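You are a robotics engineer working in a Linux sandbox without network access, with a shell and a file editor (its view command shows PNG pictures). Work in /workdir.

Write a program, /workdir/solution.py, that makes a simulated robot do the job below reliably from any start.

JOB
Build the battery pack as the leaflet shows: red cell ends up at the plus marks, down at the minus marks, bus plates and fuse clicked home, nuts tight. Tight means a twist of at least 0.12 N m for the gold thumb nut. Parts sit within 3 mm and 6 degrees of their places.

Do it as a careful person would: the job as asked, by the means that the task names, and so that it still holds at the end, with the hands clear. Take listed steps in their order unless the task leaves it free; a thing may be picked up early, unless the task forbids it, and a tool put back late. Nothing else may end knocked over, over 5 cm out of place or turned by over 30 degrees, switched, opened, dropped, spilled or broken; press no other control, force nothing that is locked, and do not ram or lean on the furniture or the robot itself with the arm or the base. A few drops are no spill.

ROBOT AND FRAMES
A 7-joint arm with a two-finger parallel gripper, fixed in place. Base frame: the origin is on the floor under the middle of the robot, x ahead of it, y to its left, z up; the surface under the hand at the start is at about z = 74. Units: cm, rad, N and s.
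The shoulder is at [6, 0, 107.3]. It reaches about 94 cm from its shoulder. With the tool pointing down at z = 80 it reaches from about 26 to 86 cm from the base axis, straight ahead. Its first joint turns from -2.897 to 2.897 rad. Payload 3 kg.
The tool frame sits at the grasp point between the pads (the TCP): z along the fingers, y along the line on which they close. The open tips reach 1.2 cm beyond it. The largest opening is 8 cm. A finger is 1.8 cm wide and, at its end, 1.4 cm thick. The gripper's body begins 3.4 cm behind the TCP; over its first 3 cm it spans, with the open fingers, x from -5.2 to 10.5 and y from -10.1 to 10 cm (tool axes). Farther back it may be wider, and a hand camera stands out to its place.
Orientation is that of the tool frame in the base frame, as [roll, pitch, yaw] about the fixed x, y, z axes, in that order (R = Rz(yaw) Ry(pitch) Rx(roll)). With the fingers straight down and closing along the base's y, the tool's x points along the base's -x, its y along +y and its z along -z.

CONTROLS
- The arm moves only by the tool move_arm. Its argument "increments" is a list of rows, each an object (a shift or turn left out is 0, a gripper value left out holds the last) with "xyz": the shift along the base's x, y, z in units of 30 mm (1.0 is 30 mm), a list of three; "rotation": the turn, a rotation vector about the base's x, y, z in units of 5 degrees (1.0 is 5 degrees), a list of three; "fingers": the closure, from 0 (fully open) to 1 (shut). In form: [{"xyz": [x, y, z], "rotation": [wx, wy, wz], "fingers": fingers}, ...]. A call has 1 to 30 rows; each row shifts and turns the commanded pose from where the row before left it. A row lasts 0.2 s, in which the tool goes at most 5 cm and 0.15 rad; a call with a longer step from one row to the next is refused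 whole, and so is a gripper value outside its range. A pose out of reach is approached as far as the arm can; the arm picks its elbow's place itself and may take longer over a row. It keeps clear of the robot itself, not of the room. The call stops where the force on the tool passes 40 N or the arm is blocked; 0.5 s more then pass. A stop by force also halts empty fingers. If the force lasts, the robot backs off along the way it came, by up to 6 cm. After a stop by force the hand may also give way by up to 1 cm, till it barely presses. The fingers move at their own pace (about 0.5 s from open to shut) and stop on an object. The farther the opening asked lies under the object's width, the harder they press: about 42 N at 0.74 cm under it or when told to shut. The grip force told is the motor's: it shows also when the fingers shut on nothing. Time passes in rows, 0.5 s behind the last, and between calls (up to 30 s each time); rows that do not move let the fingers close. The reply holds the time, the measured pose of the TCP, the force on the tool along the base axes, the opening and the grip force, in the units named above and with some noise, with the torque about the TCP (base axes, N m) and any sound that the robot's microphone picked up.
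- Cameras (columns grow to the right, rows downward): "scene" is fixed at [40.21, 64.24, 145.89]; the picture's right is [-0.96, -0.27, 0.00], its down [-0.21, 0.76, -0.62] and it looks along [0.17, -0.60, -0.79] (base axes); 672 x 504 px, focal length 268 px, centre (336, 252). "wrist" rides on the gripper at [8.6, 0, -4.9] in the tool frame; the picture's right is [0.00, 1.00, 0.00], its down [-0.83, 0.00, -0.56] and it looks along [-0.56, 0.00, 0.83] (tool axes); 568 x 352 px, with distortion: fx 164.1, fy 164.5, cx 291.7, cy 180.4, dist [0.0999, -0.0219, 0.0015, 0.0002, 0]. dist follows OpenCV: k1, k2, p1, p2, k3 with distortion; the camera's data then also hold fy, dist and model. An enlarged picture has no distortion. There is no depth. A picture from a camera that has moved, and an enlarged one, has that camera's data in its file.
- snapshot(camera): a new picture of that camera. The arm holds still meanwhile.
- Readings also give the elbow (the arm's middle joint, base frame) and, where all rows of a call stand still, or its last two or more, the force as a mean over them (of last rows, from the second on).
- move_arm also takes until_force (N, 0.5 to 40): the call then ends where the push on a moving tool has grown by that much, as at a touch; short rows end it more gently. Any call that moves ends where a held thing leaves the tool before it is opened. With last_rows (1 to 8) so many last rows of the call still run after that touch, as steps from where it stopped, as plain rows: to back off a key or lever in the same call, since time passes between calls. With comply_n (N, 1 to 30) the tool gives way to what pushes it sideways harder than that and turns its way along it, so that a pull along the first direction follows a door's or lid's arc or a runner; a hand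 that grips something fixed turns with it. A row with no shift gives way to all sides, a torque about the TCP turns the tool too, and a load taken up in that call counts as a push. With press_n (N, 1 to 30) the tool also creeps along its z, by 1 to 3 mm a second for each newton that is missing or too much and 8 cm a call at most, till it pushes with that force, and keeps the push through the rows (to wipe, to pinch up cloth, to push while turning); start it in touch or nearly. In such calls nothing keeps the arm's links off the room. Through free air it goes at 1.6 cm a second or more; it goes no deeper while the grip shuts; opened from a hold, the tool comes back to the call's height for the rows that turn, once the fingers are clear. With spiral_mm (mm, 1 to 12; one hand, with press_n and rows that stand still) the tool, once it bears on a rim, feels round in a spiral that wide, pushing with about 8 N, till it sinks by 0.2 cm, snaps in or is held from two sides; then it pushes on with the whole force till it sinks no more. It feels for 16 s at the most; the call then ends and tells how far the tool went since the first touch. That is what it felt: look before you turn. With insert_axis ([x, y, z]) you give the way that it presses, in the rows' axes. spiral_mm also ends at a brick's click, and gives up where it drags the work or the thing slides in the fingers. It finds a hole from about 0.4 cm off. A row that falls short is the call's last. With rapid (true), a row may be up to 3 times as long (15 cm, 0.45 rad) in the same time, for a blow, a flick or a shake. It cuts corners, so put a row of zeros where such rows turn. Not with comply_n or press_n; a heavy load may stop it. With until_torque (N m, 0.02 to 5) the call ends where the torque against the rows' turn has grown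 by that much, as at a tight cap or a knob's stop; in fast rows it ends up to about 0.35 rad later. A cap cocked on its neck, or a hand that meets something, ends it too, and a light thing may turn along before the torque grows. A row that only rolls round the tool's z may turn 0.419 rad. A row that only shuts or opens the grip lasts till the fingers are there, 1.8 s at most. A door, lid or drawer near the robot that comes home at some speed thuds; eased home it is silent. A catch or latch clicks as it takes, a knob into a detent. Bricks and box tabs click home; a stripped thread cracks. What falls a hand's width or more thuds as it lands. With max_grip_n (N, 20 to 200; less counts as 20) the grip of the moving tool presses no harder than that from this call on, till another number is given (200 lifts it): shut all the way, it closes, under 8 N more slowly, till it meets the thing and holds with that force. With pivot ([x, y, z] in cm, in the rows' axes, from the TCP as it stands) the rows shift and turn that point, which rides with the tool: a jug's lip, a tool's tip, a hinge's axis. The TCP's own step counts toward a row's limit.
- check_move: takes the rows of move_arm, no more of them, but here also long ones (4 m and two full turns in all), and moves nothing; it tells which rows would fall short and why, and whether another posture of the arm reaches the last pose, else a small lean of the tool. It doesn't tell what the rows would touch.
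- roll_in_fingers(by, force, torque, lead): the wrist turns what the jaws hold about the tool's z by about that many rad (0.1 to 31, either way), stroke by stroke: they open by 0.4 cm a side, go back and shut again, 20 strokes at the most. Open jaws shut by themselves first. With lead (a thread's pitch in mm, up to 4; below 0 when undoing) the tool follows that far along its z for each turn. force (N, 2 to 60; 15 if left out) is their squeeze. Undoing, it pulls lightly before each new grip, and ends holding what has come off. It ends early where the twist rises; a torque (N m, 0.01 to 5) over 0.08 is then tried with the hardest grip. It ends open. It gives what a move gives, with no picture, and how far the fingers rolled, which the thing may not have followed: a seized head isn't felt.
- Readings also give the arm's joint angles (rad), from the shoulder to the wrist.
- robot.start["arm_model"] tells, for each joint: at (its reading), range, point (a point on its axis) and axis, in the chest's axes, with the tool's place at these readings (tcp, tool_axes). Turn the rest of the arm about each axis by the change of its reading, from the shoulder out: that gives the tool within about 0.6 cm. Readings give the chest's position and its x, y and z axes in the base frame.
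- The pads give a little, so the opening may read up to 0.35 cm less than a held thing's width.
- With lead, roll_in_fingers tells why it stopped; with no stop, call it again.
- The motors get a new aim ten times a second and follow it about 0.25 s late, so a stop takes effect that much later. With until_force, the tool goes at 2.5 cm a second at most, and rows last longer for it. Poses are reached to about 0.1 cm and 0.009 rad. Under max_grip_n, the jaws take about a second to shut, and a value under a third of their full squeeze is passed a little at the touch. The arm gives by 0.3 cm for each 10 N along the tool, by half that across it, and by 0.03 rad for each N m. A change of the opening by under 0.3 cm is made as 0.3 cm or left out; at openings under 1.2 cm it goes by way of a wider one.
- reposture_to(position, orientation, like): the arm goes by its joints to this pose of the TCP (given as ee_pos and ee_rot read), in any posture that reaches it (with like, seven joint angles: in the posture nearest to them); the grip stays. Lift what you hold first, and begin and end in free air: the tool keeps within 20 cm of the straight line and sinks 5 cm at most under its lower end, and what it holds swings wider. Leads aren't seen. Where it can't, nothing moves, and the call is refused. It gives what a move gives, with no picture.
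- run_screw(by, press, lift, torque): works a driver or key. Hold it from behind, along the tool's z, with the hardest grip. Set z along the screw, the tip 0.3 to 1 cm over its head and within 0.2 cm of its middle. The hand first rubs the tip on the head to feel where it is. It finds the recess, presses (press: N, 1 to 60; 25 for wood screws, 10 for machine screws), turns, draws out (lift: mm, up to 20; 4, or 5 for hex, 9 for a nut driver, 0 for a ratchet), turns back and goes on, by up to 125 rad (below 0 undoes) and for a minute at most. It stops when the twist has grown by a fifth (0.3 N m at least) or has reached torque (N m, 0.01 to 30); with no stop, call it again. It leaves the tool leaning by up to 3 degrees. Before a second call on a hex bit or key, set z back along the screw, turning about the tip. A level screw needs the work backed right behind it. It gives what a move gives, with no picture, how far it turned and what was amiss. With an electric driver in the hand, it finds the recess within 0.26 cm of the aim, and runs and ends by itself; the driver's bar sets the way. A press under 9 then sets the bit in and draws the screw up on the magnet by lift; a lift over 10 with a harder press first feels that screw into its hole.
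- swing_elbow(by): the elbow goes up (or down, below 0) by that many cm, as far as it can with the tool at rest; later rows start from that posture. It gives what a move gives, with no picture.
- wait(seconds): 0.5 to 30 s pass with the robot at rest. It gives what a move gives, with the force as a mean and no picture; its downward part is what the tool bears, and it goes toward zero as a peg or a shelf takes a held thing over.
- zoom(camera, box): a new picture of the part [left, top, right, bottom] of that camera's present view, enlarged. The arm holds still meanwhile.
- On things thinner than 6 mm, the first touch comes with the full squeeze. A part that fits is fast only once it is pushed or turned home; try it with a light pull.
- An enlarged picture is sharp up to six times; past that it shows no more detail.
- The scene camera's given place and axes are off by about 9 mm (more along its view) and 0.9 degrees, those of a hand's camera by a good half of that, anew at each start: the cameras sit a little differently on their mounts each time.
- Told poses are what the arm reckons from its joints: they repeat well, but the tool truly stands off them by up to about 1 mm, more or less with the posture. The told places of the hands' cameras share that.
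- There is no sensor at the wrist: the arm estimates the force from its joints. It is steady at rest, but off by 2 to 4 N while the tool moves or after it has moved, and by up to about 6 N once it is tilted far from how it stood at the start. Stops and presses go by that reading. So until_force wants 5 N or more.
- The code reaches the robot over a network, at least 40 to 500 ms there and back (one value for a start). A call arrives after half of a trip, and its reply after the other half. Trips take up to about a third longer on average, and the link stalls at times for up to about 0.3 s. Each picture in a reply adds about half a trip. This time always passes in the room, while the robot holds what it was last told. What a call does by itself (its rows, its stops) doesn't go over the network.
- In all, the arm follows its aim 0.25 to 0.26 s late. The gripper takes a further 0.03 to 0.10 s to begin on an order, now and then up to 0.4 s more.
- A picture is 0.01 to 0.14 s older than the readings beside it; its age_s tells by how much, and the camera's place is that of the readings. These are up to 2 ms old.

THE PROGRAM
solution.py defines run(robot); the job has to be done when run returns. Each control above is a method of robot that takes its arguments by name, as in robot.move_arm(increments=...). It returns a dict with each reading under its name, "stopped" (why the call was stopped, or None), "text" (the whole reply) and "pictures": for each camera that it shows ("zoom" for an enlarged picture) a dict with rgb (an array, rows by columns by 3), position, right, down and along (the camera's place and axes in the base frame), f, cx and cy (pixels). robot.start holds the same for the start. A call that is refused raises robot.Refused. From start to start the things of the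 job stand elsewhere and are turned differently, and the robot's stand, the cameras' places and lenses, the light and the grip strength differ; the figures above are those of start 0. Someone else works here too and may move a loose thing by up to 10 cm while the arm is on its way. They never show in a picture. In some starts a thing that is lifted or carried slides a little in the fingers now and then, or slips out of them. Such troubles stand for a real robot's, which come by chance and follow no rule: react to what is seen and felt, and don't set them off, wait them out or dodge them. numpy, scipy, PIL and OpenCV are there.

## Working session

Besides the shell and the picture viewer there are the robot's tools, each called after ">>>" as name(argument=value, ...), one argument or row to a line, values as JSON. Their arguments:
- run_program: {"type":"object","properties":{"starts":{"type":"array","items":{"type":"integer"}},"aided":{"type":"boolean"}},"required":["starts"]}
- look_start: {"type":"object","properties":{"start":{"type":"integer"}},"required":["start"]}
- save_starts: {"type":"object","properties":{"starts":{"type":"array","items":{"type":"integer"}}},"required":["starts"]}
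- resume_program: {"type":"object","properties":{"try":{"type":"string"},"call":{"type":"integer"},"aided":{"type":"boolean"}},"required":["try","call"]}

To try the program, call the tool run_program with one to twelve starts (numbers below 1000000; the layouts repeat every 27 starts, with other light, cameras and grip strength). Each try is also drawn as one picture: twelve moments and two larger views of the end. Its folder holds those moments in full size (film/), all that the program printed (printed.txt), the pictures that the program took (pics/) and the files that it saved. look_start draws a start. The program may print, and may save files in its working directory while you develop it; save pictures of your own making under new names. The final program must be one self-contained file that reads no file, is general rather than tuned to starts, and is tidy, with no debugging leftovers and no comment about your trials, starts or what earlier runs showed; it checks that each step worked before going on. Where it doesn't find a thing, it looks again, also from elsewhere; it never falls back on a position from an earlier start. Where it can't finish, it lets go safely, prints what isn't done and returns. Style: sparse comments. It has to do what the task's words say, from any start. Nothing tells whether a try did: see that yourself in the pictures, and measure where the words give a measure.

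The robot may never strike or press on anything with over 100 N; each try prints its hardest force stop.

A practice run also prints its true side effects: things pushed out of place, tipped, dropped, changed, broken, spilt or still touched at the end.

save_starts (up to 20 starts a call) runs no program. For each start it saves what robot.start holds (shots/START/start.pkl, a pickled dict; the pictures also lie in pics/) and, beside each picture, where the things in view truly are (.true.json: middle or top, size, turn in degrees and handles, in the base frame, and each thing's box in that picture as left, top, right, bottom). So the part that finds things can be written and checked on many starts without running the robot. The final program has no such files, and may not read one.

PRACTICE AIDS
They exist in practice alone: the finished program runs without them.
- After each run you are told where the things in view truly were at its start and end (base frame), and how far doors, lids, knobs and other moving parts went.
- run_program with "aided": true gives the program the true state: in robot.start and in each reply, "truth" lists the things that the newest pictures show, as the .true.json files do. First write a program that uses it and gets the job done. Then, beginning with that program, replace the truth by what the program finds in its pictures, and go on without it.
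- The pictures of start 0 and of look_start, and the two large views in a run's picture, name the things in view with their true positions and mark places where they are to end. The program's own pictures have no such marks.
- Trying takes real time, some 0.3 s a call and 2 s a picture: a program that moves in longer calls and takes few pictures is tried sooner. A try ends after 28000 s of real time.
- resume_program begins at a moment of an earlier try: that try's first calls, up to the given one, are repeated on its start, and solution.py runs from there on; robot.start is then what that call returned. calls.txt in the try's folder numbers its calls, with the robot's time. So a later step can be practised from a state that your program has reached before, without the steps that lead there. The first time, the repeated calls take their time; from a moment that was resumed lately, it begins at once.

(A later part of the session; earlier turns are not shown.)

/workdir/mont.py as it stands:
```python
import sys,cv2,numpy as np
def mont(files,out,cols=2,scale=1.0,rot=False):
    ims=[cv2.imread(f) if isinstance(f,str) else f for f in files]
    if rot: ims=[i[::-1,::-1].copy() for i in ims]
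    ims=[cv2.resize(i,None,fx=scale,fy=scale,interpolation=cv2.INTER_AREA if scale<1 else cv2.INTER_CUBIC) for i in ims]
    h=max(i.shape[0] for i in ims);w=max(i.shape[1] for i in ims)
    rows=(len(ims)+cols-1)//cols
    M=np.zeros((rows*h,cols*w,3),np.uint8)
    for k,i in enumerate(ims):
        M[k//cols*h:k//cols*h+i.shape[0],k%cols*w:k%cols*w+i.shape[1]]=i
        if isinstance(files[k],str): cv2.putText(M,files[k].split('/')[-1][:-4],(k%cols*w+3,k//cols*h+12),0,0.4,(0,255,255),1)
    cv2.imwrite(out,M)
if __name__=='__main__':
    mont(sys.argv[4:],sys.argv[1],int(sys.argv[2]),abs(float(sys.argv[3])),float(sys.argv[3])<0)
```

```bash
cd /workdir; ls; ls runs | head -40; cat base.py; cat dev/vis0.py; cat dev/fit_holder.py
```

```text
base.py
dev
mont.py
pics
runs
shots
solution.py
start0
summ.py
table.txt
002_start1
003_start1
004_start1
005_start1
006_start1
007_start1
008_start1
009_start1
010_start0
010_start10
010_start11
010_start13
010_start2
010_start3
010_start4
010_start6
010_start8
010_start9
011_start1
import numpy as np, cv2, pickle
from scipy.spatial.transform import Rotation as Ro
DOWN=Ro.from_euler('xyz',[np.pi,0,np.pi])
def ori(yaw,lean=0): return Ro.from_rotvec([0,0,yaw])*Ro.from_rotvec([0,lean,0])*DOWN
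class B:
    def __init__(s,robot):
        s.r=robot; s.st=robot.start; s.cp=s.p; s.cR=s.R
    def log(s,tag=''):
        t=s.st; extra=[l for l in t['text'].split('\n') if l.split(':')[0] not in ('t','ee_pos','ee_rot','force','mean force','torque','gripper_width','grasp_force','joint angles','elbow','chest position','chest axes',"joints allow a turn about the tool's z of")]
        print(tag,t['t'],t['ee_pos'],t['ee_rot'],'F',t['force'],'w',t['gripper_width'],t['grasp_force'],extra)
    @property
    def p(s): return np.array(s.st['ee_pos'])
    @property
    def R(s): return Ro.from_euler('xyz',s.st['ee_rot'])
    def goto(s,p,R=None,step=4,**k):
        p=np.array(p,float); R=R or s.cR
        rv=(R*s.cR.inv()).as_rotvec(); d=p-s.cp
        n=int(max(np.linalg.norm(d)/step,np.linalg.norm(rv)/0.12))+1
        rows=[{'xyz':list(d/n/3),'rotation':list(np.degrees(rv)/5/n)} for _ in range(n)]
        for i in range(0,n,30):
            s.st=s.r.move_arm(increments=rows[i:i+30],**k)
            if s.st['stopped']: break
        if s.st['stopped']:
            if 'line' in s.st['stopped']:
                u=d/np.linalg.norm(d); s.cp=s.cp+u*((s.p-s.cp)@u)
            else: s.cp,s.cR=s.p,s.R
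        else: s.cp,s.cR=p,R
        return s.st
    def grip(s,w,**k):
        s.st=s.r.move_arm(increments=[{'fingers':1-w/8}],**k)
    def cam(s):
        R=s.R.as_matrix()
        return s.p+R@[8.6,0,-4.9], R@np.array([[0,1,0],[-.8275,0,-.5615],[-.5615,0,.8275]]).T
    def zoom_at(s,P,rad):
        c,A=s.cam(); v=A.T@(np.array(P)-c)
        u=291.7+164.1*v[0]/v[2]; w=180.4+164.1*v[1]/v[2]; r=164.1*rad/v[2]
        box=[max(0,u-r*1.6),max(0,w-r),min(568,u+r*1.6),min(352,w+r)]
        return s.r.zoom(camera='wrist',box=[int(b) for b in box])
    def scene_zoom(s,P,rad):
        c=SC; d=np.array(P)-c['position']
        z=d@c['along'];u=c['cx']+c['f']*(d@c['right'])/z;v=c['cy']+c['f']*(d@c['down'])/z;r=c['f']*rad/z
        return s.r.zoom(camera='scene',box=[int(u-r*4/3),max(0,int(v-r)),int(u+r*4/3),int(v+r)])
SC={'position': np.array([ 22.6 ,  49.22, 130.08]), 'right': np.array([-0.7889, -0.6145,  0.    ]), 'down': np.array([-0.392 ,  0.5032, -0.7701]), 'along': np.array([ 0.4733, -0.6075, -0.6379]),'f':285.8,'cx':336,'cy':252}
def HP(x,y,z): return np.array([55.93+y,7.10-x,z])
def settle(b,p,R=None,tol=0.04):
    p=np.array(p,float); R=R or b.cR
    b.goto(p+b.bias,R)
    for i in range(5):
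        e=(p-b.p)
        if np.linalg.norm(e[:2])<tol: break
        b.goto(b.cp+0.7*e)
    b.bias=b.cp-p
def down(b,dz,f=8,step=0.15):
    b.goto(b.cp+[0,0,-dz],step=step,until_force=f)
def rad(d): return np.radians(d)
import numpy as np, cv2, json, glob
from scipy.spatial.transform import Rotation as Ro
from scipy.optimize import least_squares
def load(f):
    p=json.load(open(f[:-4]+'.json')); p['rgb']=cv2.imread(f)[:,:,::-1].copy(); return p
class View:
    def __init__(s,pic,mount=np.zeros(6)):
        s.rgb=pic['rgb']; A=np.array([pic['right'],pic['down'],pic['along']],float).T
        u,_,vt=np.linalg.svd(A); s.A0=u@vt; s.c0=np.array(pic['position'],float)
        s.f=pic['f']; s.pp=np.array([pic['cx'],pic['cy']]); s.set(mount)
        s.img=cv2.GaussianBlur(np.sqrt(s.rgb.astype(np.float32)+4)*16,(0,0),0.8)
        s.k=1;s.o=np.zeros(2)
    def set(s,m):
        s.A=s.A0@Ro.from_rotvec(m[3:6]).as_matrix(); s.c=s.c0+s.A0@m[:3]
    def proj(s,P):
        q=(P-s.c)@s.A
        return q[...,:2]/q[...,2:]*s.f*s.k+s.pp+s.o
    def ray(s,uv):
        d=np.append((np.array(uv)-s.pp-s.o)/s.f/s.k,1); return s.A@d
    def at(s,uv,z):
        d=s.ray(uv); return s.c+d*(z-s.c[2])/d[2]
def search(v,P,T,rad):
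    uv=v.proj(P); t=v.proj(P+0.01*T)-uv; t/=np.linalg.norm(t,axis=1,keepdims=True)+1e-12
    n=np.c_[t[:,1],-t[:,0]]
    k=np.arange(-rad-1,rad+1.01,0.5)
    prof=0
    for a in (-1.5,0,1.5):
        g=(uv[:,None]+k[None,:,None]*n[:,None]+a*t[:,None]).astype(np.float32)
        prof=prof+cv2.remap(v.img,g[...,0],g[...,1],cv2.INTER_LINEAR,borderMode=cv2.BORDER_REPLICATE)/3
    d=np.linalg.norm(prof[:,2:]-prof[:,:-2],axis=2); k=k[1:-1]
    peak=(d[:,1:-1]>=d[:,2:])&(d[:,1:-1]>d[:,:-2])
    sc=np.minimum(d[:,1:-1],25)*peak*np.exp(-0.5*(k[1:-1]/(0.7*rad))**2)
    j=sc.argmax(1)+1; i=np.arange(len(P))
    a,b,c=d[i,j-1],d[i,j],d[i,j+1]
    off=k[j]+0.5*0.5*(a-c)/np.minimum(a-2*b+c,-1e-6)
    h,w=v.img.shape[:2]
    ok=(sc.max(1)>0)&(b>4)&(uv[:,0]>3)&(uv[:,0]<w-4)&(uv[:,1]>3)&(uv[:,1]<h-4)
    return uv+off[:,None]*n,n,ok,b
def seg(a,b,n):
    a=np.array(a,float);b=np.array(b,float);t=(np.arange(n)+0.5)/n
    return np.c_[a+t[:,None]*(b-a),np.tile((b-a)/np.linalg.norm(b-a),(n,1))]
def poly(pts,n):
    return np.vstack([seg(pts[i],pts[(i+1)%len(pts)],n if np.isscalar(n) else n[i]) for i in range(len(pts))])
def rect(x,y,z,hx,hy,n):
    return poly([(x-hx,y-hy,z),(x+hx,y-hy,z),(x+hx,y+hy,z),(x-hx,y+hy,z)],n)
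def circ(x,y,z,r,n):
    a=(np.arange(n)+.5)*2*np.pi/n
    return np.c_[x+r*np.cos(a),y+r*np.sin(a),np.full(n,z),-np.sin(a),np.cos(a),np.zeros(n)]
def sil(x,y,z0,z1,r,eye,n):
    d=eye[:2]-[x,y];L=np.linalg.norm(d);a=np.arctan2(d[1],d[0]);b=np.arccos(min(r/L,1))
    return np.vstack([seg((x+r*np.cos(a+s*b),y+r*np.sin(a+s*b),z0),(x+r*np.cos(a+s*b),y+r*np.sin(a+s*b),z1),n) for s in(-1,1)])
def hidden(P,eye,lo,hi):
    d=eye-P; d=np.where(abs(d)<1e-9,1e-9,d)
    a=(np.array(lo)-P)/d;b=(np.array(hi)-P)/d
    t0=np.minimum(a,b).max(1);t1=np.maximum(a,b).min(1)
    return (t1>np.maximum(t0,0))&(t0<1)
def draw(v,P,pts=None,ok=None,s=2):
    im=cv2.resize(v.rgb[:,:,::-1],None,fx=s,fy=s,interpolation=cv2.INTER_CUBIC)
    for p in v.proj(P): cv2.circle(im,tuple(np.int32(((p+.5)*s-.5)*16)),16,(0,255,0),-1,cv2.LINE_AA,4)
    return im
from vis0 import *
import sys; sys.path.insert(0,'..')
from mont import mont
D='../runs/005_start1/pics/'
V=[View(load(D+f'{n:03d}_zoom.png')) for n in (11,14,16,19,21,24,26,30,33,35,37)]
par=dict(X=55.92,Y=7.1,Z=74.0,yaw=-np.pi/2,px=8.9,py=3.77,hx=5.15,hy=2.63,hz=3.9,pitch=2.42,r=1.15,post=6.21,sh=6.5,rs=0.45,rp=0.2,mw=0.95,mz0=1.7,mz1=3.6,my=2.64,m0=.1275,m1=-.377,m2=.904,m3=-.004,m4=.0006,m5=.004,k=1,ox=0,oy=0,pox=0,poy=0)
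free=[k for k in par if k not in ('Z',)+tuple(sys.argv[1:])]
def model(p,v):
    v.set(np.array([p[f'm{i}'] for i in range(6)])); v.k=p['k']; v.o=np.array([p['ox'],p['oy']])
    R=Ro.from_rotvec([0,0,p['yaw']]).as_matrix(); t=np.array([p['X'],p['Y'],p['Z']]); eye=(v.c-t)@R
    L=[rect(p['pox'],p['poy'],.4,p['px'],p['py'],[20,10,20,10]),rect(0,0,p['hz'],p['hx'],p['hy'],[16,8,16,8])]
    for i in range(4):
        for j in (-.5,.5): L.append(circ((i-1.5)*p['pitch'],j*p['pitch'],p['hz'],p['r'],16))
    for s in(-1,1):
        L+=[sil(s*p['post'],0,3,p['sh']-.2,p['rs'],eye,8),sil(s*p['post'],0,p['sh']+.6,9,p['rp'],eye,6)]
        for i in range(4):
            x=(i-1.5)*p['pitch'];w=p['mw'];y=s*p['my']
            L.append(poly([(x-w,y,p['mz0']),(x+w,y,p['mz0']),(x+w,y,p['mz1']),(x-w,y,p['mz1'])],3))
    E=np.vstack(L)
    vis=~hidden(E[:,:3],eye,[-p['hx']+.02,-p['hy']+.05,0],[p['hx']-.02,p['hy']-.05,p['hz']-.02])
    return E[:,:3]@R.T+t,E[:,3:]@R.T,vis
for rad in (5,4,3,2,2,2):
    M=[]
    for v in V:
        P,T,vis=model(par,v); q,n,ok,b=search(v,P,T,rad); M.append((q,n,ok&vis))
    def res(x):
        p=dict(par,**dict(zip(free,x)))
        return np.concatenate([(((v.proj(model(p,v)[0])-q)*n).sum(1))[ok] for v,(q,n,ok) in zip(V,M)])
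    r=least_squares(res,[par[k] for k in free],loss='cauchy',f_scale=0.4,x_scale='jac',max_nfev=15)
    par.update(zip(free,r.x)); print(rad,len(r.fun),np.median(abs(r.fun)))
print({k:round(float(v),4) for k,v in par.items()})
ims=[]
for v in V[:6]:
    P,T,vis=model(par,v); ims.append(draw(v,P[vis],s=1.5))
mont(ims,'../pics/m.png',2)
```

```bash
cd /workdir; cat solution.py; cat summ.py; python3 summ.py 8 | head -60; cat mont.py
```

```text
import numpy as np, cv2, pickle
from scipy.spatial.transform import Rotation as Ro
DOWN=Ro.from_euler('xyz',[np.pi,0,np.pi])
def ori(yaw,lean=0): return Ro.from_rotvec([0,0,yaw])*Ro.from_rotvec([0,lean,0])*DOWN
class B:
    def __init__(s,robot):
        s.r=robot; s.st=robot.start; s.cp=s.p; s.cR=s.R
    def log(s,tag=''):
        t=s.st; extra=[l for l in t['text'].split('\n') if l.split(':')[0] not in ('t','ee_pos','ee_rot','force','mean force','torque','gripper_width','grasp_force','joint angles','elbow','chest position','chest axes',"joints allow a turn about the tool's z of")]
        print(tag,t['t'],t['ee_pos'],t['ee_rot'],'F',t['force'],'w',t['gripper_width'],t['grasp_force'],extra)
    @property
    def p(s): return np.array(s.st['ee_pos'])
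    @property
    def R(s): return Ro.from_euler('xyz',s.st['ee_rot'])
    def goto(s,p,R=None,step=4,**k):
        p=np.array(p,float); R=R or s.cR
        rv=(R*s.cR.inv()).as_rotvec(); d=p-s.cp
        n=int(max(np.linalg.norm(d)/step,np.linalg.norm(rv)/0.12))+1
        rows=[{'xyz':list(d/n/3),'rotation':list(np.degrees(rv)/5/n)} for _ in range(n)]
        for i in range(0,n,30):
            s.st=s.r.move_arm(increments=rows[i:i+30],**k)
            if s.st['stopped']: break
        if s.st['stopped']:
            if 'line' in s.st['stopped']:
                u=d/np.linalg.norm(d); s.cp=s.cp+u*((s.p-s.cp)@u)
            else: s.cp,s.cR=s.p,s.R
        else: s.cp,s.cR=p,R
        return s.st
    def grip(s,w,**k):
        s.st=s.r.move_arm(increments=[{'fingers':1-w/8}],**k)
    def cam(s):
        R=s.R.as_matrix()
        return s.p+R@[8.6,0,-4.9], R@np.array([[0,1,0],[-.8275,0,-.5615],[-.5615,0,.8275]]).T
    def zoom_at(s,P,rad):
        c,A=s.cam(); v=A.T@(np.array(P)-c)
        u=291.7+164.1*v[0]/v[2]; w=180.4+164.1*v[1]/v[2]; r=164.1*rad/v[2]
        box=[max(0,u-r*1.6),max(0,w-r),min(568,u+r*1.6),min(352,w+r)]
        return s.r.zoom(camera='wrist',box=[int(b) for b in box])
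    def scene_zoom(s,P,rad):
        c=SC; d=np.array(P)-c['position']
        z=d@c['along'];u=c['cx']+c['f']*(d@c['right'])/z;v=c['cy']+c['f']*(d@c['down'])/z;r=c['f']*rad/z
        return s.r.zoom(camera='scene',box=[int(u-r*4/3),max(0,int(v-r)),int(u+r*4/3),int(v+r)])
SC={'position': np.array([ 22.6 ,  49.22, 130.08]), 'right': np.array([-0.7889, -0.6145,  0.    ]), 'down': np.array([-0.392 ,  0.5032, -0.7701]), 'along': np.array([ 0.4733, -0.6075, -0.6379]),'f':285.8,'cx':336,'cy':252}
def HP(x,y,z): return np.array([55.93+y,7.10-x,z])
def settle(b,p,R=None,tol=0.04):
    p=np.array(p,float); R=R or b.cR
    b.goto(p+b.bias,R)
    for i in range(5):
        e=(p-b.p)
        if np.linalg.norm(e[:2])<tol: break
        b.goto(b.cp+0.7*e)
    b.bias=b.cp-p
def down(b,dz,f=8,step=0.15):
    b.goto(b.cp+[0,0,-dz],step=step,until_force=f)
def rad(d): return np.radians(d)
def run(robot):
    b=B(robot); b.bias=np.zeros(3)
    b.grip(0)
    P=np.array([52,-36,92.]); b.goto(P,DOWN)
    r=robot.check_move(increments=[{'xyz':[14,0,0]},{'rotation':[0,0,-40]}]); print({k:v for k,v in r.items()})
    r=robot.check_move(increments=[{'xyz':[1,0,0]}]); print({k:v for k,v in r.items()})
    for lean in (0,15,25,35,45,55,65,-20,-35,-45,-55,-65,-75):
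        R=ori(rad(55),rad(lean)); b.goto(P,R); b.goto([P[0],P[1],83],R)
        b.goto([P[0],P[1],74],R,step=0.4,until_force=7)
        print(lean,'cam dz',round(R.apply([1,0,0])[2],2),round(b.p[2]-74,2),(b.st['stopped'] or '')[:40],b.st['joint angles'],np.degrees((b.R*R.inv()).magnitude()).round(2))
        b.goto(P,R)
import json,sys,pickle,numpy as np
for s in map(int,sys.argv[1:]):
    th={}
    for c in ('scene','wrist'):
        for t in json.load(open(f'shots/{s}/pics/000_{c}.true.json'))['things']:
            th[(t['name'],tuple(t['centre']))]=t
    d=pickle.load(open(f'shots/{s}/start.pkl','rb'))
    print('start',s,d['ee_pos'],d['ee_rot'],'scene',d['pictures']['scene']['position'],d['pictures']['scene']['f'],'wf',d['pictures']['wrist']['f'])
    for k in sorted(th):
        t=th[k]; print('   ',t['name'],t['centre'],t['yaw'],t['tilt'],t['foot_top_z'], [x for x in t if x not in('name','centre','size','yaw','tilt','foot_top_z','box')])
start 8 [40.47, 15.6, 108.64] [3.141, 0.0, -3.141] scene [ 40.74  64.46 146.01] 301.4 wf 164.1
    blue pack lid [76.0, -14.5, 75.7] -96.0 0 [74.0, 77.3] []
    copper bus plate [84.1, 14.4, 74.6] -60.0 0 [74.0, 75.2] []
    copper bus plate [87.1, 2.1, 74.6] -96.0 0 [74.0, 75.2] []
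    gold thumb nut [80.4, 2.7, 74.6] -59.0 0 [74.0, 75.2] []
    gold thumb nut [87.3, -3.6, 74.6] 118.0 0 [74.0, 75.2] []
    grey cell spacer [64.6, -18.0, 75.0] -64.0 0 [74.0, 75.9] []
    lithium cell [62.3, 26.3, 77.5] -49.0 0 [74.0, 81.0] []
    lithium cell [68.5, 23.7, 77.9] 90.0 180 [74.4, 81.4] []
    lithium cell [73.3, 28.5, 77.9] 90.0 180 [74.4, 81.4] []
    lithium cell [73.6, 17.0, 75.4] -152.0 85 [73.8, 76.9] []
    lithium cell [77.5, 17.2, 75.0] 0.0 90 [73.8, 76.3] []
    lithium cell [78.1, 28.5, 77.9] 90.0 180 [74.4, 81.4] []
    lithium cell [82.9, 23.7, 77.9] 90.0 180 [74.4, 81.4] []
    lithium cell [83.7, 36.5, 77.5] 93.0 0 [74.0, 81.0] []
    orange fuse [84.3, -16.6, 74.4] -9.0 90 [74.0, 74.9] []
import sys,cv2,numpy as np
def mont(files,out,cols=2,scale=1.0,rot=False):
    ims=[cv2.imread(f) if isinstance(f,str) else f for f in files]
    if rot: ims=[i[::-1,::-1].copy() for i in ims]
    ims=[cv2.resize(i,None,fx=scale,fy=scale,interpolation=cv2.INTER_AREA if scale<1 else cv2.INTER_CUBIC) for i in ims]
    h=max(i.shape[0] for i in ims);w=max(i.shape[1] for i in ims)
    rows=(len(ims)+cols-1)//cols
    M=np.zeros((rows*h,cols*w,3),np.uint8)
    for k,i in enumerate(ims):
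        M[k//cols*h:k//cols*h+i.shape[0],k%cols*w:k%cols*w+i.shape[1]]=i
        if isinstance(files[k],str): cv2.putText(M,files[k].split('/')[-1][:-4],(k%cols*w+3,k//cols*h+12),0,0.4,(0,255,255),1)
    cv2.imwrite(out,M)
if __name__=='__main__':
    mont(sys.argv[4:],sys.argv[1],int(sys.argv[2]),abs(float(sys.argv[3])),float(sys.argv[3])<0)
```

```bash
cd /workdir; ls runs/010_start8/pics; python3 mont.py pics/m.png 3 -1 runs/010_start8/pics/00{1,2,3,4,5,6,7}_zoom.png 2>&1 || true; cat runs/010_start8/printed.txt | head -30; ls runs/010_start8
```

```text
000_scene.json
000_scene.png
000_wrist.json
000_wrist.png
003_zoom.json
003_zoom.png
005_zoom.json
005_zoom.png
008_zoom.json
008_zoom.png
010_zoom.json
010_zoom.png
012_zoom.json
012_zoom.png
015_zoom.json
015_zoom.png
017_zoom.json
017_zoom.png
020_zoom.json
020_zoom.png
022_zoom.json
022_zoom.png
025_zoom.json
025_zoom.png
027_zoom.json
027_zoom.png
[ WARN:0@0.007] global loadsave.cpp:275 findDecoder imread_('runs/010_start8/pics/001_zoom.png'): can't open/read file: check file path/integrity
[ WARN:0@0.007] global loadsave.cpp:275 findDecoder imread_('runs/010_start8/pics/002_zoom.png'): can't open/read file: check file path/integrity
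[ WARN:0@0.013] global loadsave.cpp:275 findDecoder imread_('runs/010_start8/pics/004_zoom.png'): can't open/read file: check file path/integrity
[ WARN:0@0.018] global loadsave.cpp:275 findDecoder imread_('runs/010_start8/pics/006_zoom.png'): can't open/read file: check file path/integrity
[ WARN:0@0.018] global loadsave.cpp:275 findDecoder imread_('runs/010_start8/pics/007_zoom.png'): can't open/read file: check file path/integrity
Traceback (most recent call last):
  File "/workdir/mont.py", line 14, in <module>
    mont(sys.argv[4:],sys.argv[1],int(sys.argv[2]),abs(float(sys.argv[3])),float(sys.argv[3])<0)
    ~~~~^^^^^^^^^^^^^^^^^^^^^^^^^^^^^^^^^^^^^^^^^^^^^^^^^^^^^^^^^^^^^^^^^^^^^^^^^^^^^^^^^^^^^^^^
  File "/workdir/mont.py", line 4, in mont
    if rot: ims=[i[::-1,::-1].copy() for i in ims]
                 ~^^^^^^^^^^^
TypeError: 'NoneType' object is not subscriptable
calls.txt
film
film.png
pics
printed.txt
solution.py
```

View /workdir/start0/pics/000_scene.png

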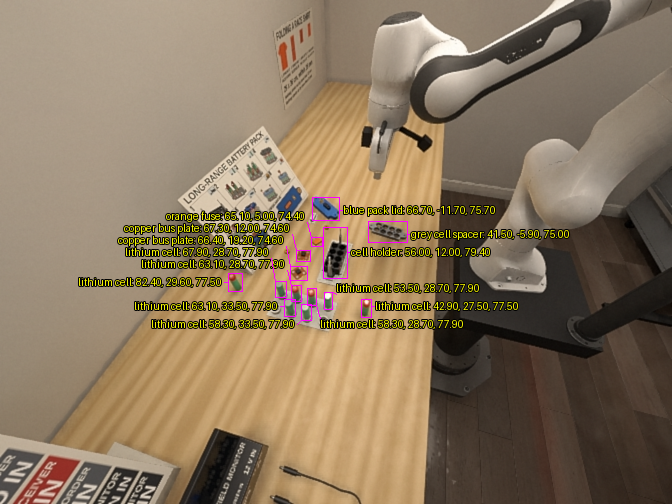

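```bash
cd /workdir; python3 mont.py pics/m.png 3 -1 $(ls runs/010_start8/pics/*zoom.png | head -9); cat runs/010_start8/solution.py | tail -40
```

```text
    def grip(s,w,**k):
        s.st=s.r.move_arm(increments=[{'fingers':1-w/8}],**k)
    def cam(s):
        R=s.R.as_matrix()
        return s.p+R@[8.6,0,-4.9], R@np.array([[0,1,0],[-.8275,0,-.5615],[-.5615,0,.8275]]).T
    def zoom_at(s,P,rad):
        c,A=s.cam(); v=A.T@(np.array(P)-c)
        u=291.7+164.1*v[0]/v[2]; w=180.4+164.1*v[1]/v[2]; r=164.1*rad/v[2]
        box=[max(0,u-r*1.6),max(0,w-r),min(568,u+r*1.6),min(352,w+r)]
        return s.r.zoom(camera='wrist',box=[int(b) for b in box])
    def scene_zoom(s,P,rad):
        c=SC; d=np.array(P)-c['position']
        z=d@c['along'];u=c['cx']+c['f']*(d@c['right'])/z;v=c['cy']+c['f']*(d@c['down'])/z;r=c['f']*rad/z
        return s.r.zoom(camera='scene',box=[int(u-r*4/3),max(0,int(v-r)),int(u+r*4/3),int(v+r)])
SC={'position': np.array([ 22.6 ,  49.22, 130.08]), 'right': np.array([-0.7889, -0.6145,  0.    ]), 'down': np.array([-0.392 ,  0.5032, -0.7701]), 'along': np.array([ 0.4733, -0.6075, -0.6379]),'f':285.8,'cx':336,'cy':252}
def HP(x,y,z): return np.array([55.93+y,7.10-x,z])
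def settle(b,p,R=None,tol=0.04):
    p=np.array(p,float); R=R or b.cR
    b.goto(p+b.bias,R)
    for i in range(5):
        e=(p-b.p)
        if np.linalg.norm(e[:2])<tol: break
        b.goto(b.cp+0.7*e)
    b.bias=b.cp-p
def down(b,dz,f=8,step=0.15):
    b.goto(b.cp+[0,0,-dz],step=step,until_force=f)
def rad(d): return np.radians(d)
TAB= {(46.55, 1.99): (56, 12, 0), (38.12, -18.39): (56, 7, 0), (38.34, 28.93): (56, 2, 0), (-3.66, 38.2): (38.2, 48.1, 45), (-6.51, 40.51): (38.2, 55.2, 45), (42.66, 30.38): (41.7, 44.5, 45), (0.53, 48.14): (45.3, 55.2, 45), (46.18, 4.42): (56, 12, 0), (40.47, 15.6): (71, 7, 0), (18.55, 34.87): (34.7, 51.6, 45), (-3.85, 40.89): (45.3, 48.1, 45), (47.0, -17.26): (56, 17, 0), (25.11, 49.65): (34.6, 51.6, 45), (-2.49, 40.97): (45.3, 48.1, 45)}
def run(robot):
    b=B(robot)
    k=min(TAB,key=lambda k:np.linalg.norm(np.array(k)-b.p[:2])); x,y,a=TAB[k]; a=np.radians(a)
    def W(u,v,z): return np.array([x+u*np.cos(a)-v*np.sin(a),y+u*np.sin(a)+v*np.cos(a),z])
    c=robot.start['pictures']['scene']; aim=c['position']+c['along']*(74-c['position'][2])/c['along'][2]
    az=np.arctan2(aim[1],aim[0]-6); r=np.clip(np.hypot(aim[1],aim[0]-6)-8,35,55)
    b.goto([b.p[0],b.p[1],108]); b.goto([6+r*np.cos(az),r*np.sin(az),108],ori(az)); robot.zoom(camera='wrist',box=[100,0,480,235])
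    for u,v in ((-5,-20),(-5,0),(-5,20),(11,20),(11,0),(11,-20)):
        p=W(u,v,97); d=p[:2]-[6,0]; p[:2]=[6,0]+d*min(1,76/np.linalg.norm(d))
        b.goto(p,ori(a)); robot.zoom(camera='wrist',box=[112,4,472,226])
    for yaw,u,z in ((-1.4,0,93),(0,0,93),(1.57,0,93),(3.1,0,93)):
        b.goto(W(u,0,z),ori(a+yaw)); b.zoom_at(W(0,0,77.5),7.5 if abs(abs(yaw)-1.5)>1 else 9)
```

View /workdir/pics/m.png

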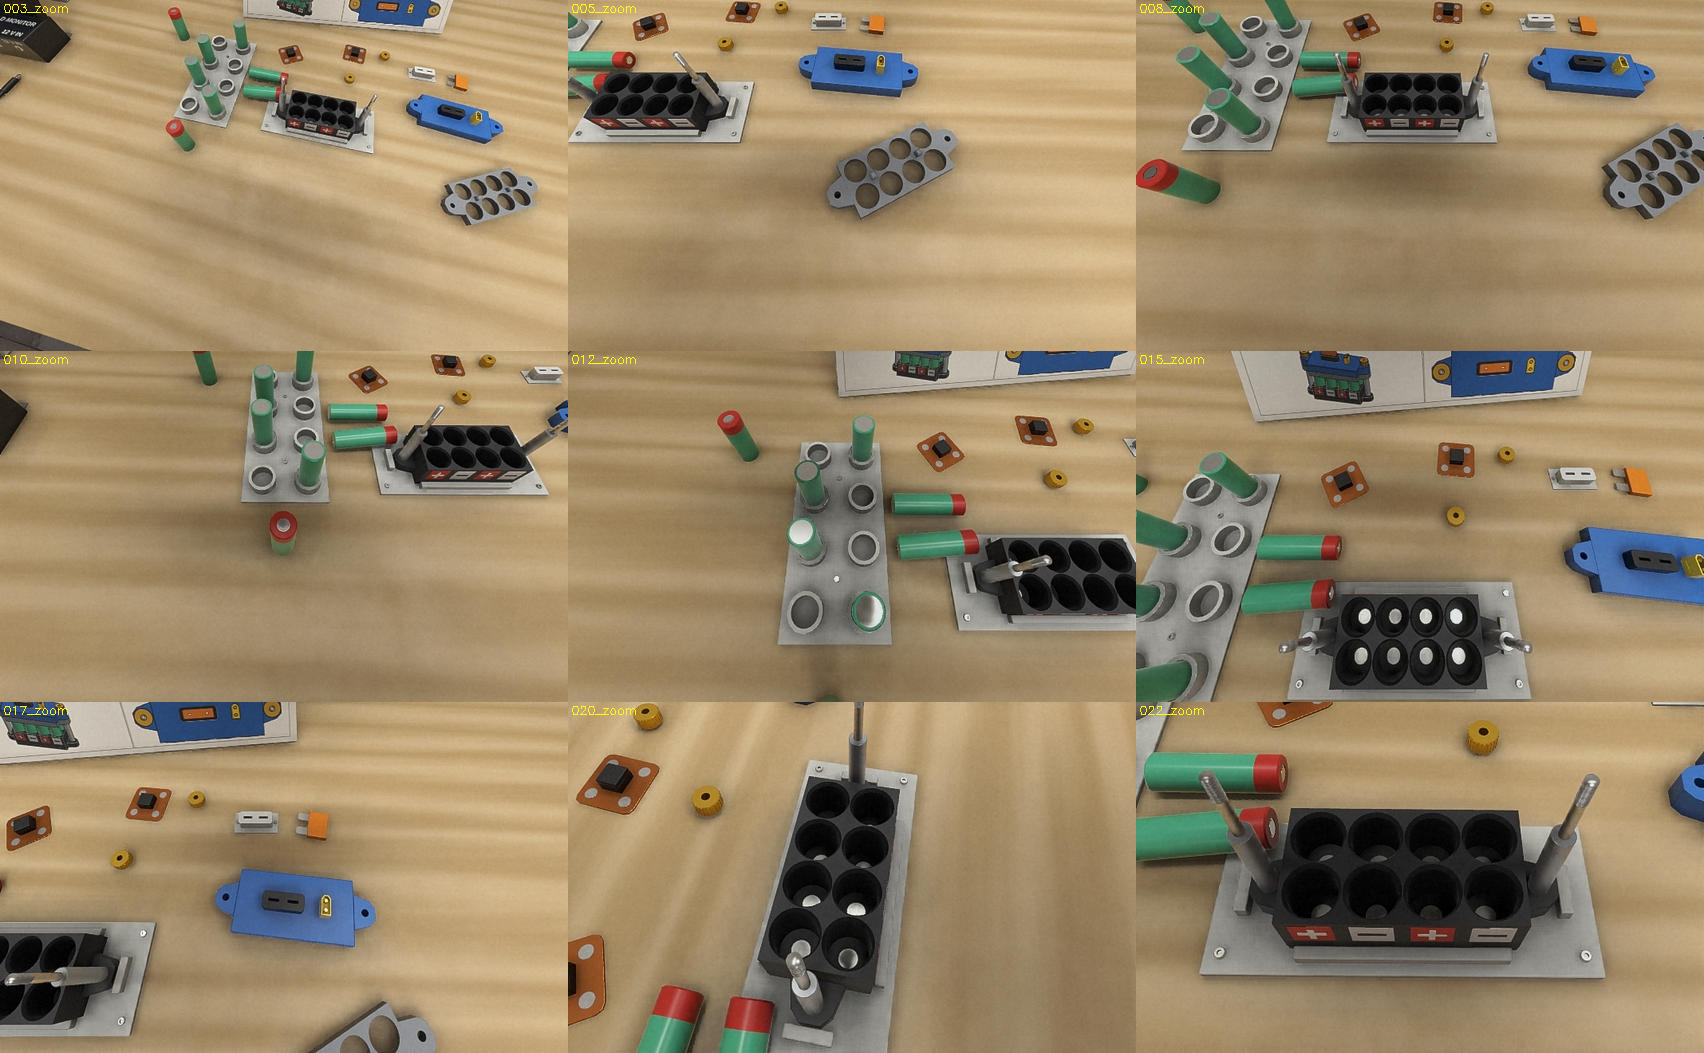

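```bash
cd /workdir; for r in 006 007 009; do echo $r; ls runs/${r}_start1/pics/*zoom.png | xargs -n1 basename | tr '\n' ' '; echo; done; python3 mont.py pics/m.png 4 -0.75 $(ls runs/009_start1/pics/*zoom.png)
```

```text
006
004_zoom.png 007_zoom.png 011_zoom.png 016_zoom.png 019_zoom.png 023_zoom.png 028_zoom.png 031_zoom.png 035_zoom.png 040_zoom.png 042_zoom.png 047_zoom.png 052_zoom.png 055_zoom.png 059_zoom.png 064_zoom.png 067_zoom.png 071_zoom.png 076_zoom.png 078_zoom.png 082_zoom.png 087_zoom.png 091_zoom.png 094_zoom.png 097_zoom.png 
007
036_zoom.png 041_zoom.png 051_zoom.png 056_zoom.png 066_zoom.png 071_zoom.png 082_zoom.png 087_zoom.png 092_zoom.png 
009
008_zoom.png 016_zoom.png 024_zoom.png 032_zoom.png 036_zoom.png 043_zoom.png 054_zoom.png 059_zoom.png 065_zoom.png 080_zoom.png 087_zoom.png 093_zoom.png 103_zoom.png 107_zoom.png 109_zoom.png 112_zoom.png 115_zoom.png 118_zoom.png 133_zoom.png 141_zoom.png 143_zoom.png 146_zoom.png 148_zoom.png 150_zoom.png 152_zoom.png 155_zoom.png 
```

View /workdir/pics/m.png

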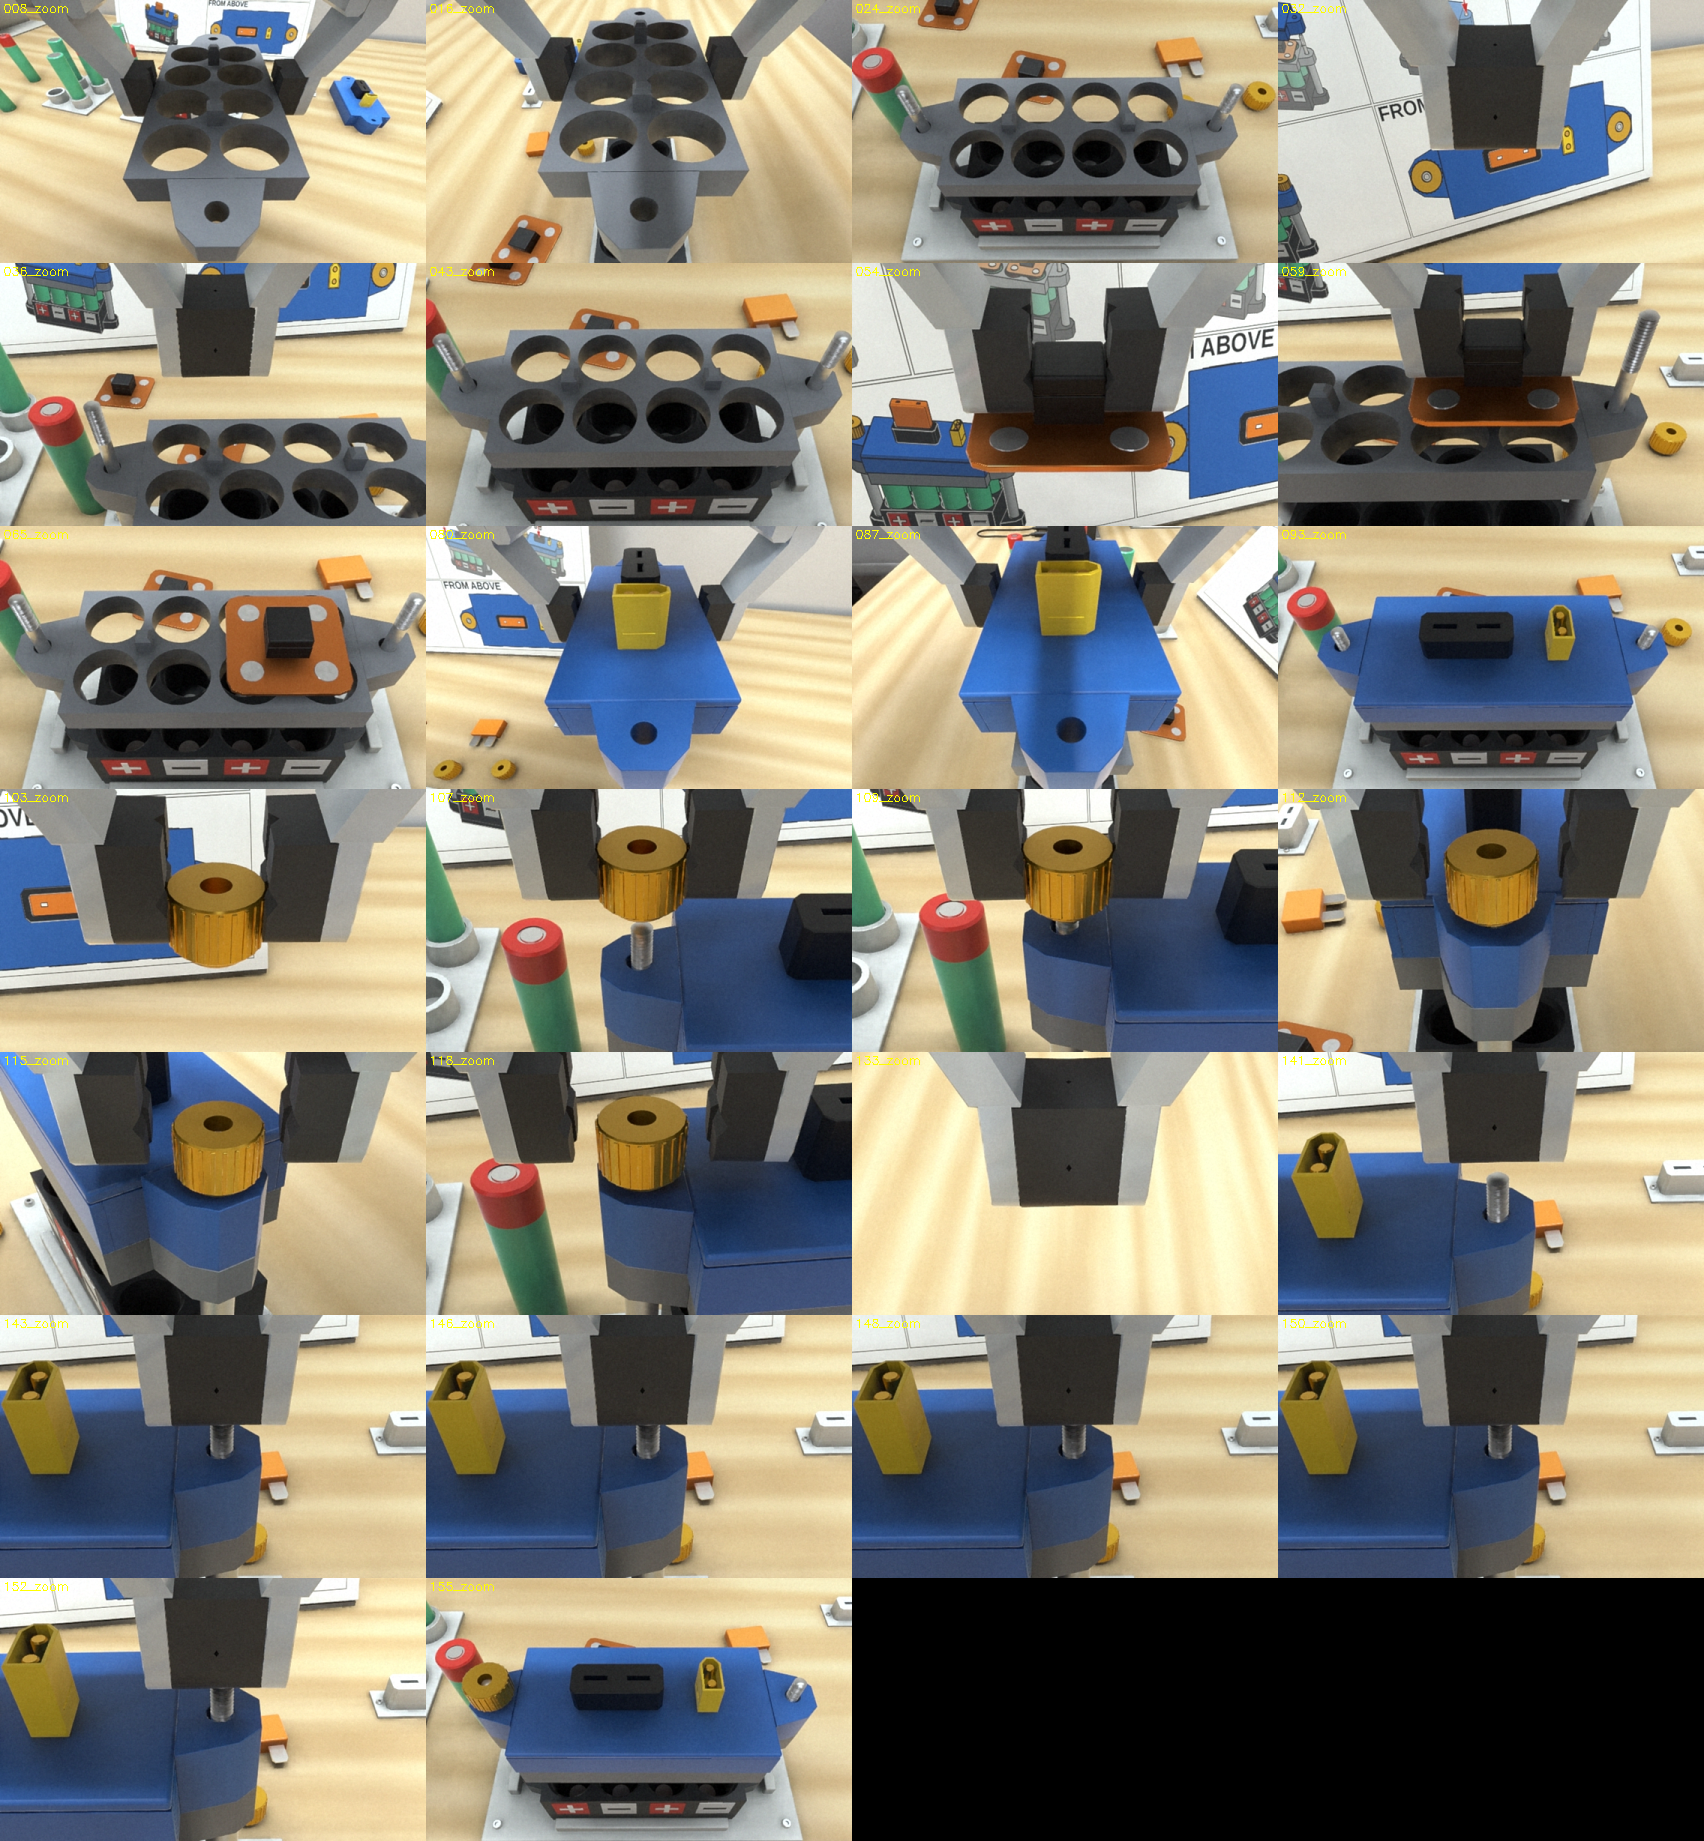

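```bash
cd /workdir; python3 mont.py pics/m.png 4 -0.75 runs/006_start1/pics/{004,007,011,016,028,031,040,042,052,055,064,067,076,078,082,087}_zoom.png runs/007_start1/pics/{036,041,051,092}_zoom.png
```

```text
(no output)
```

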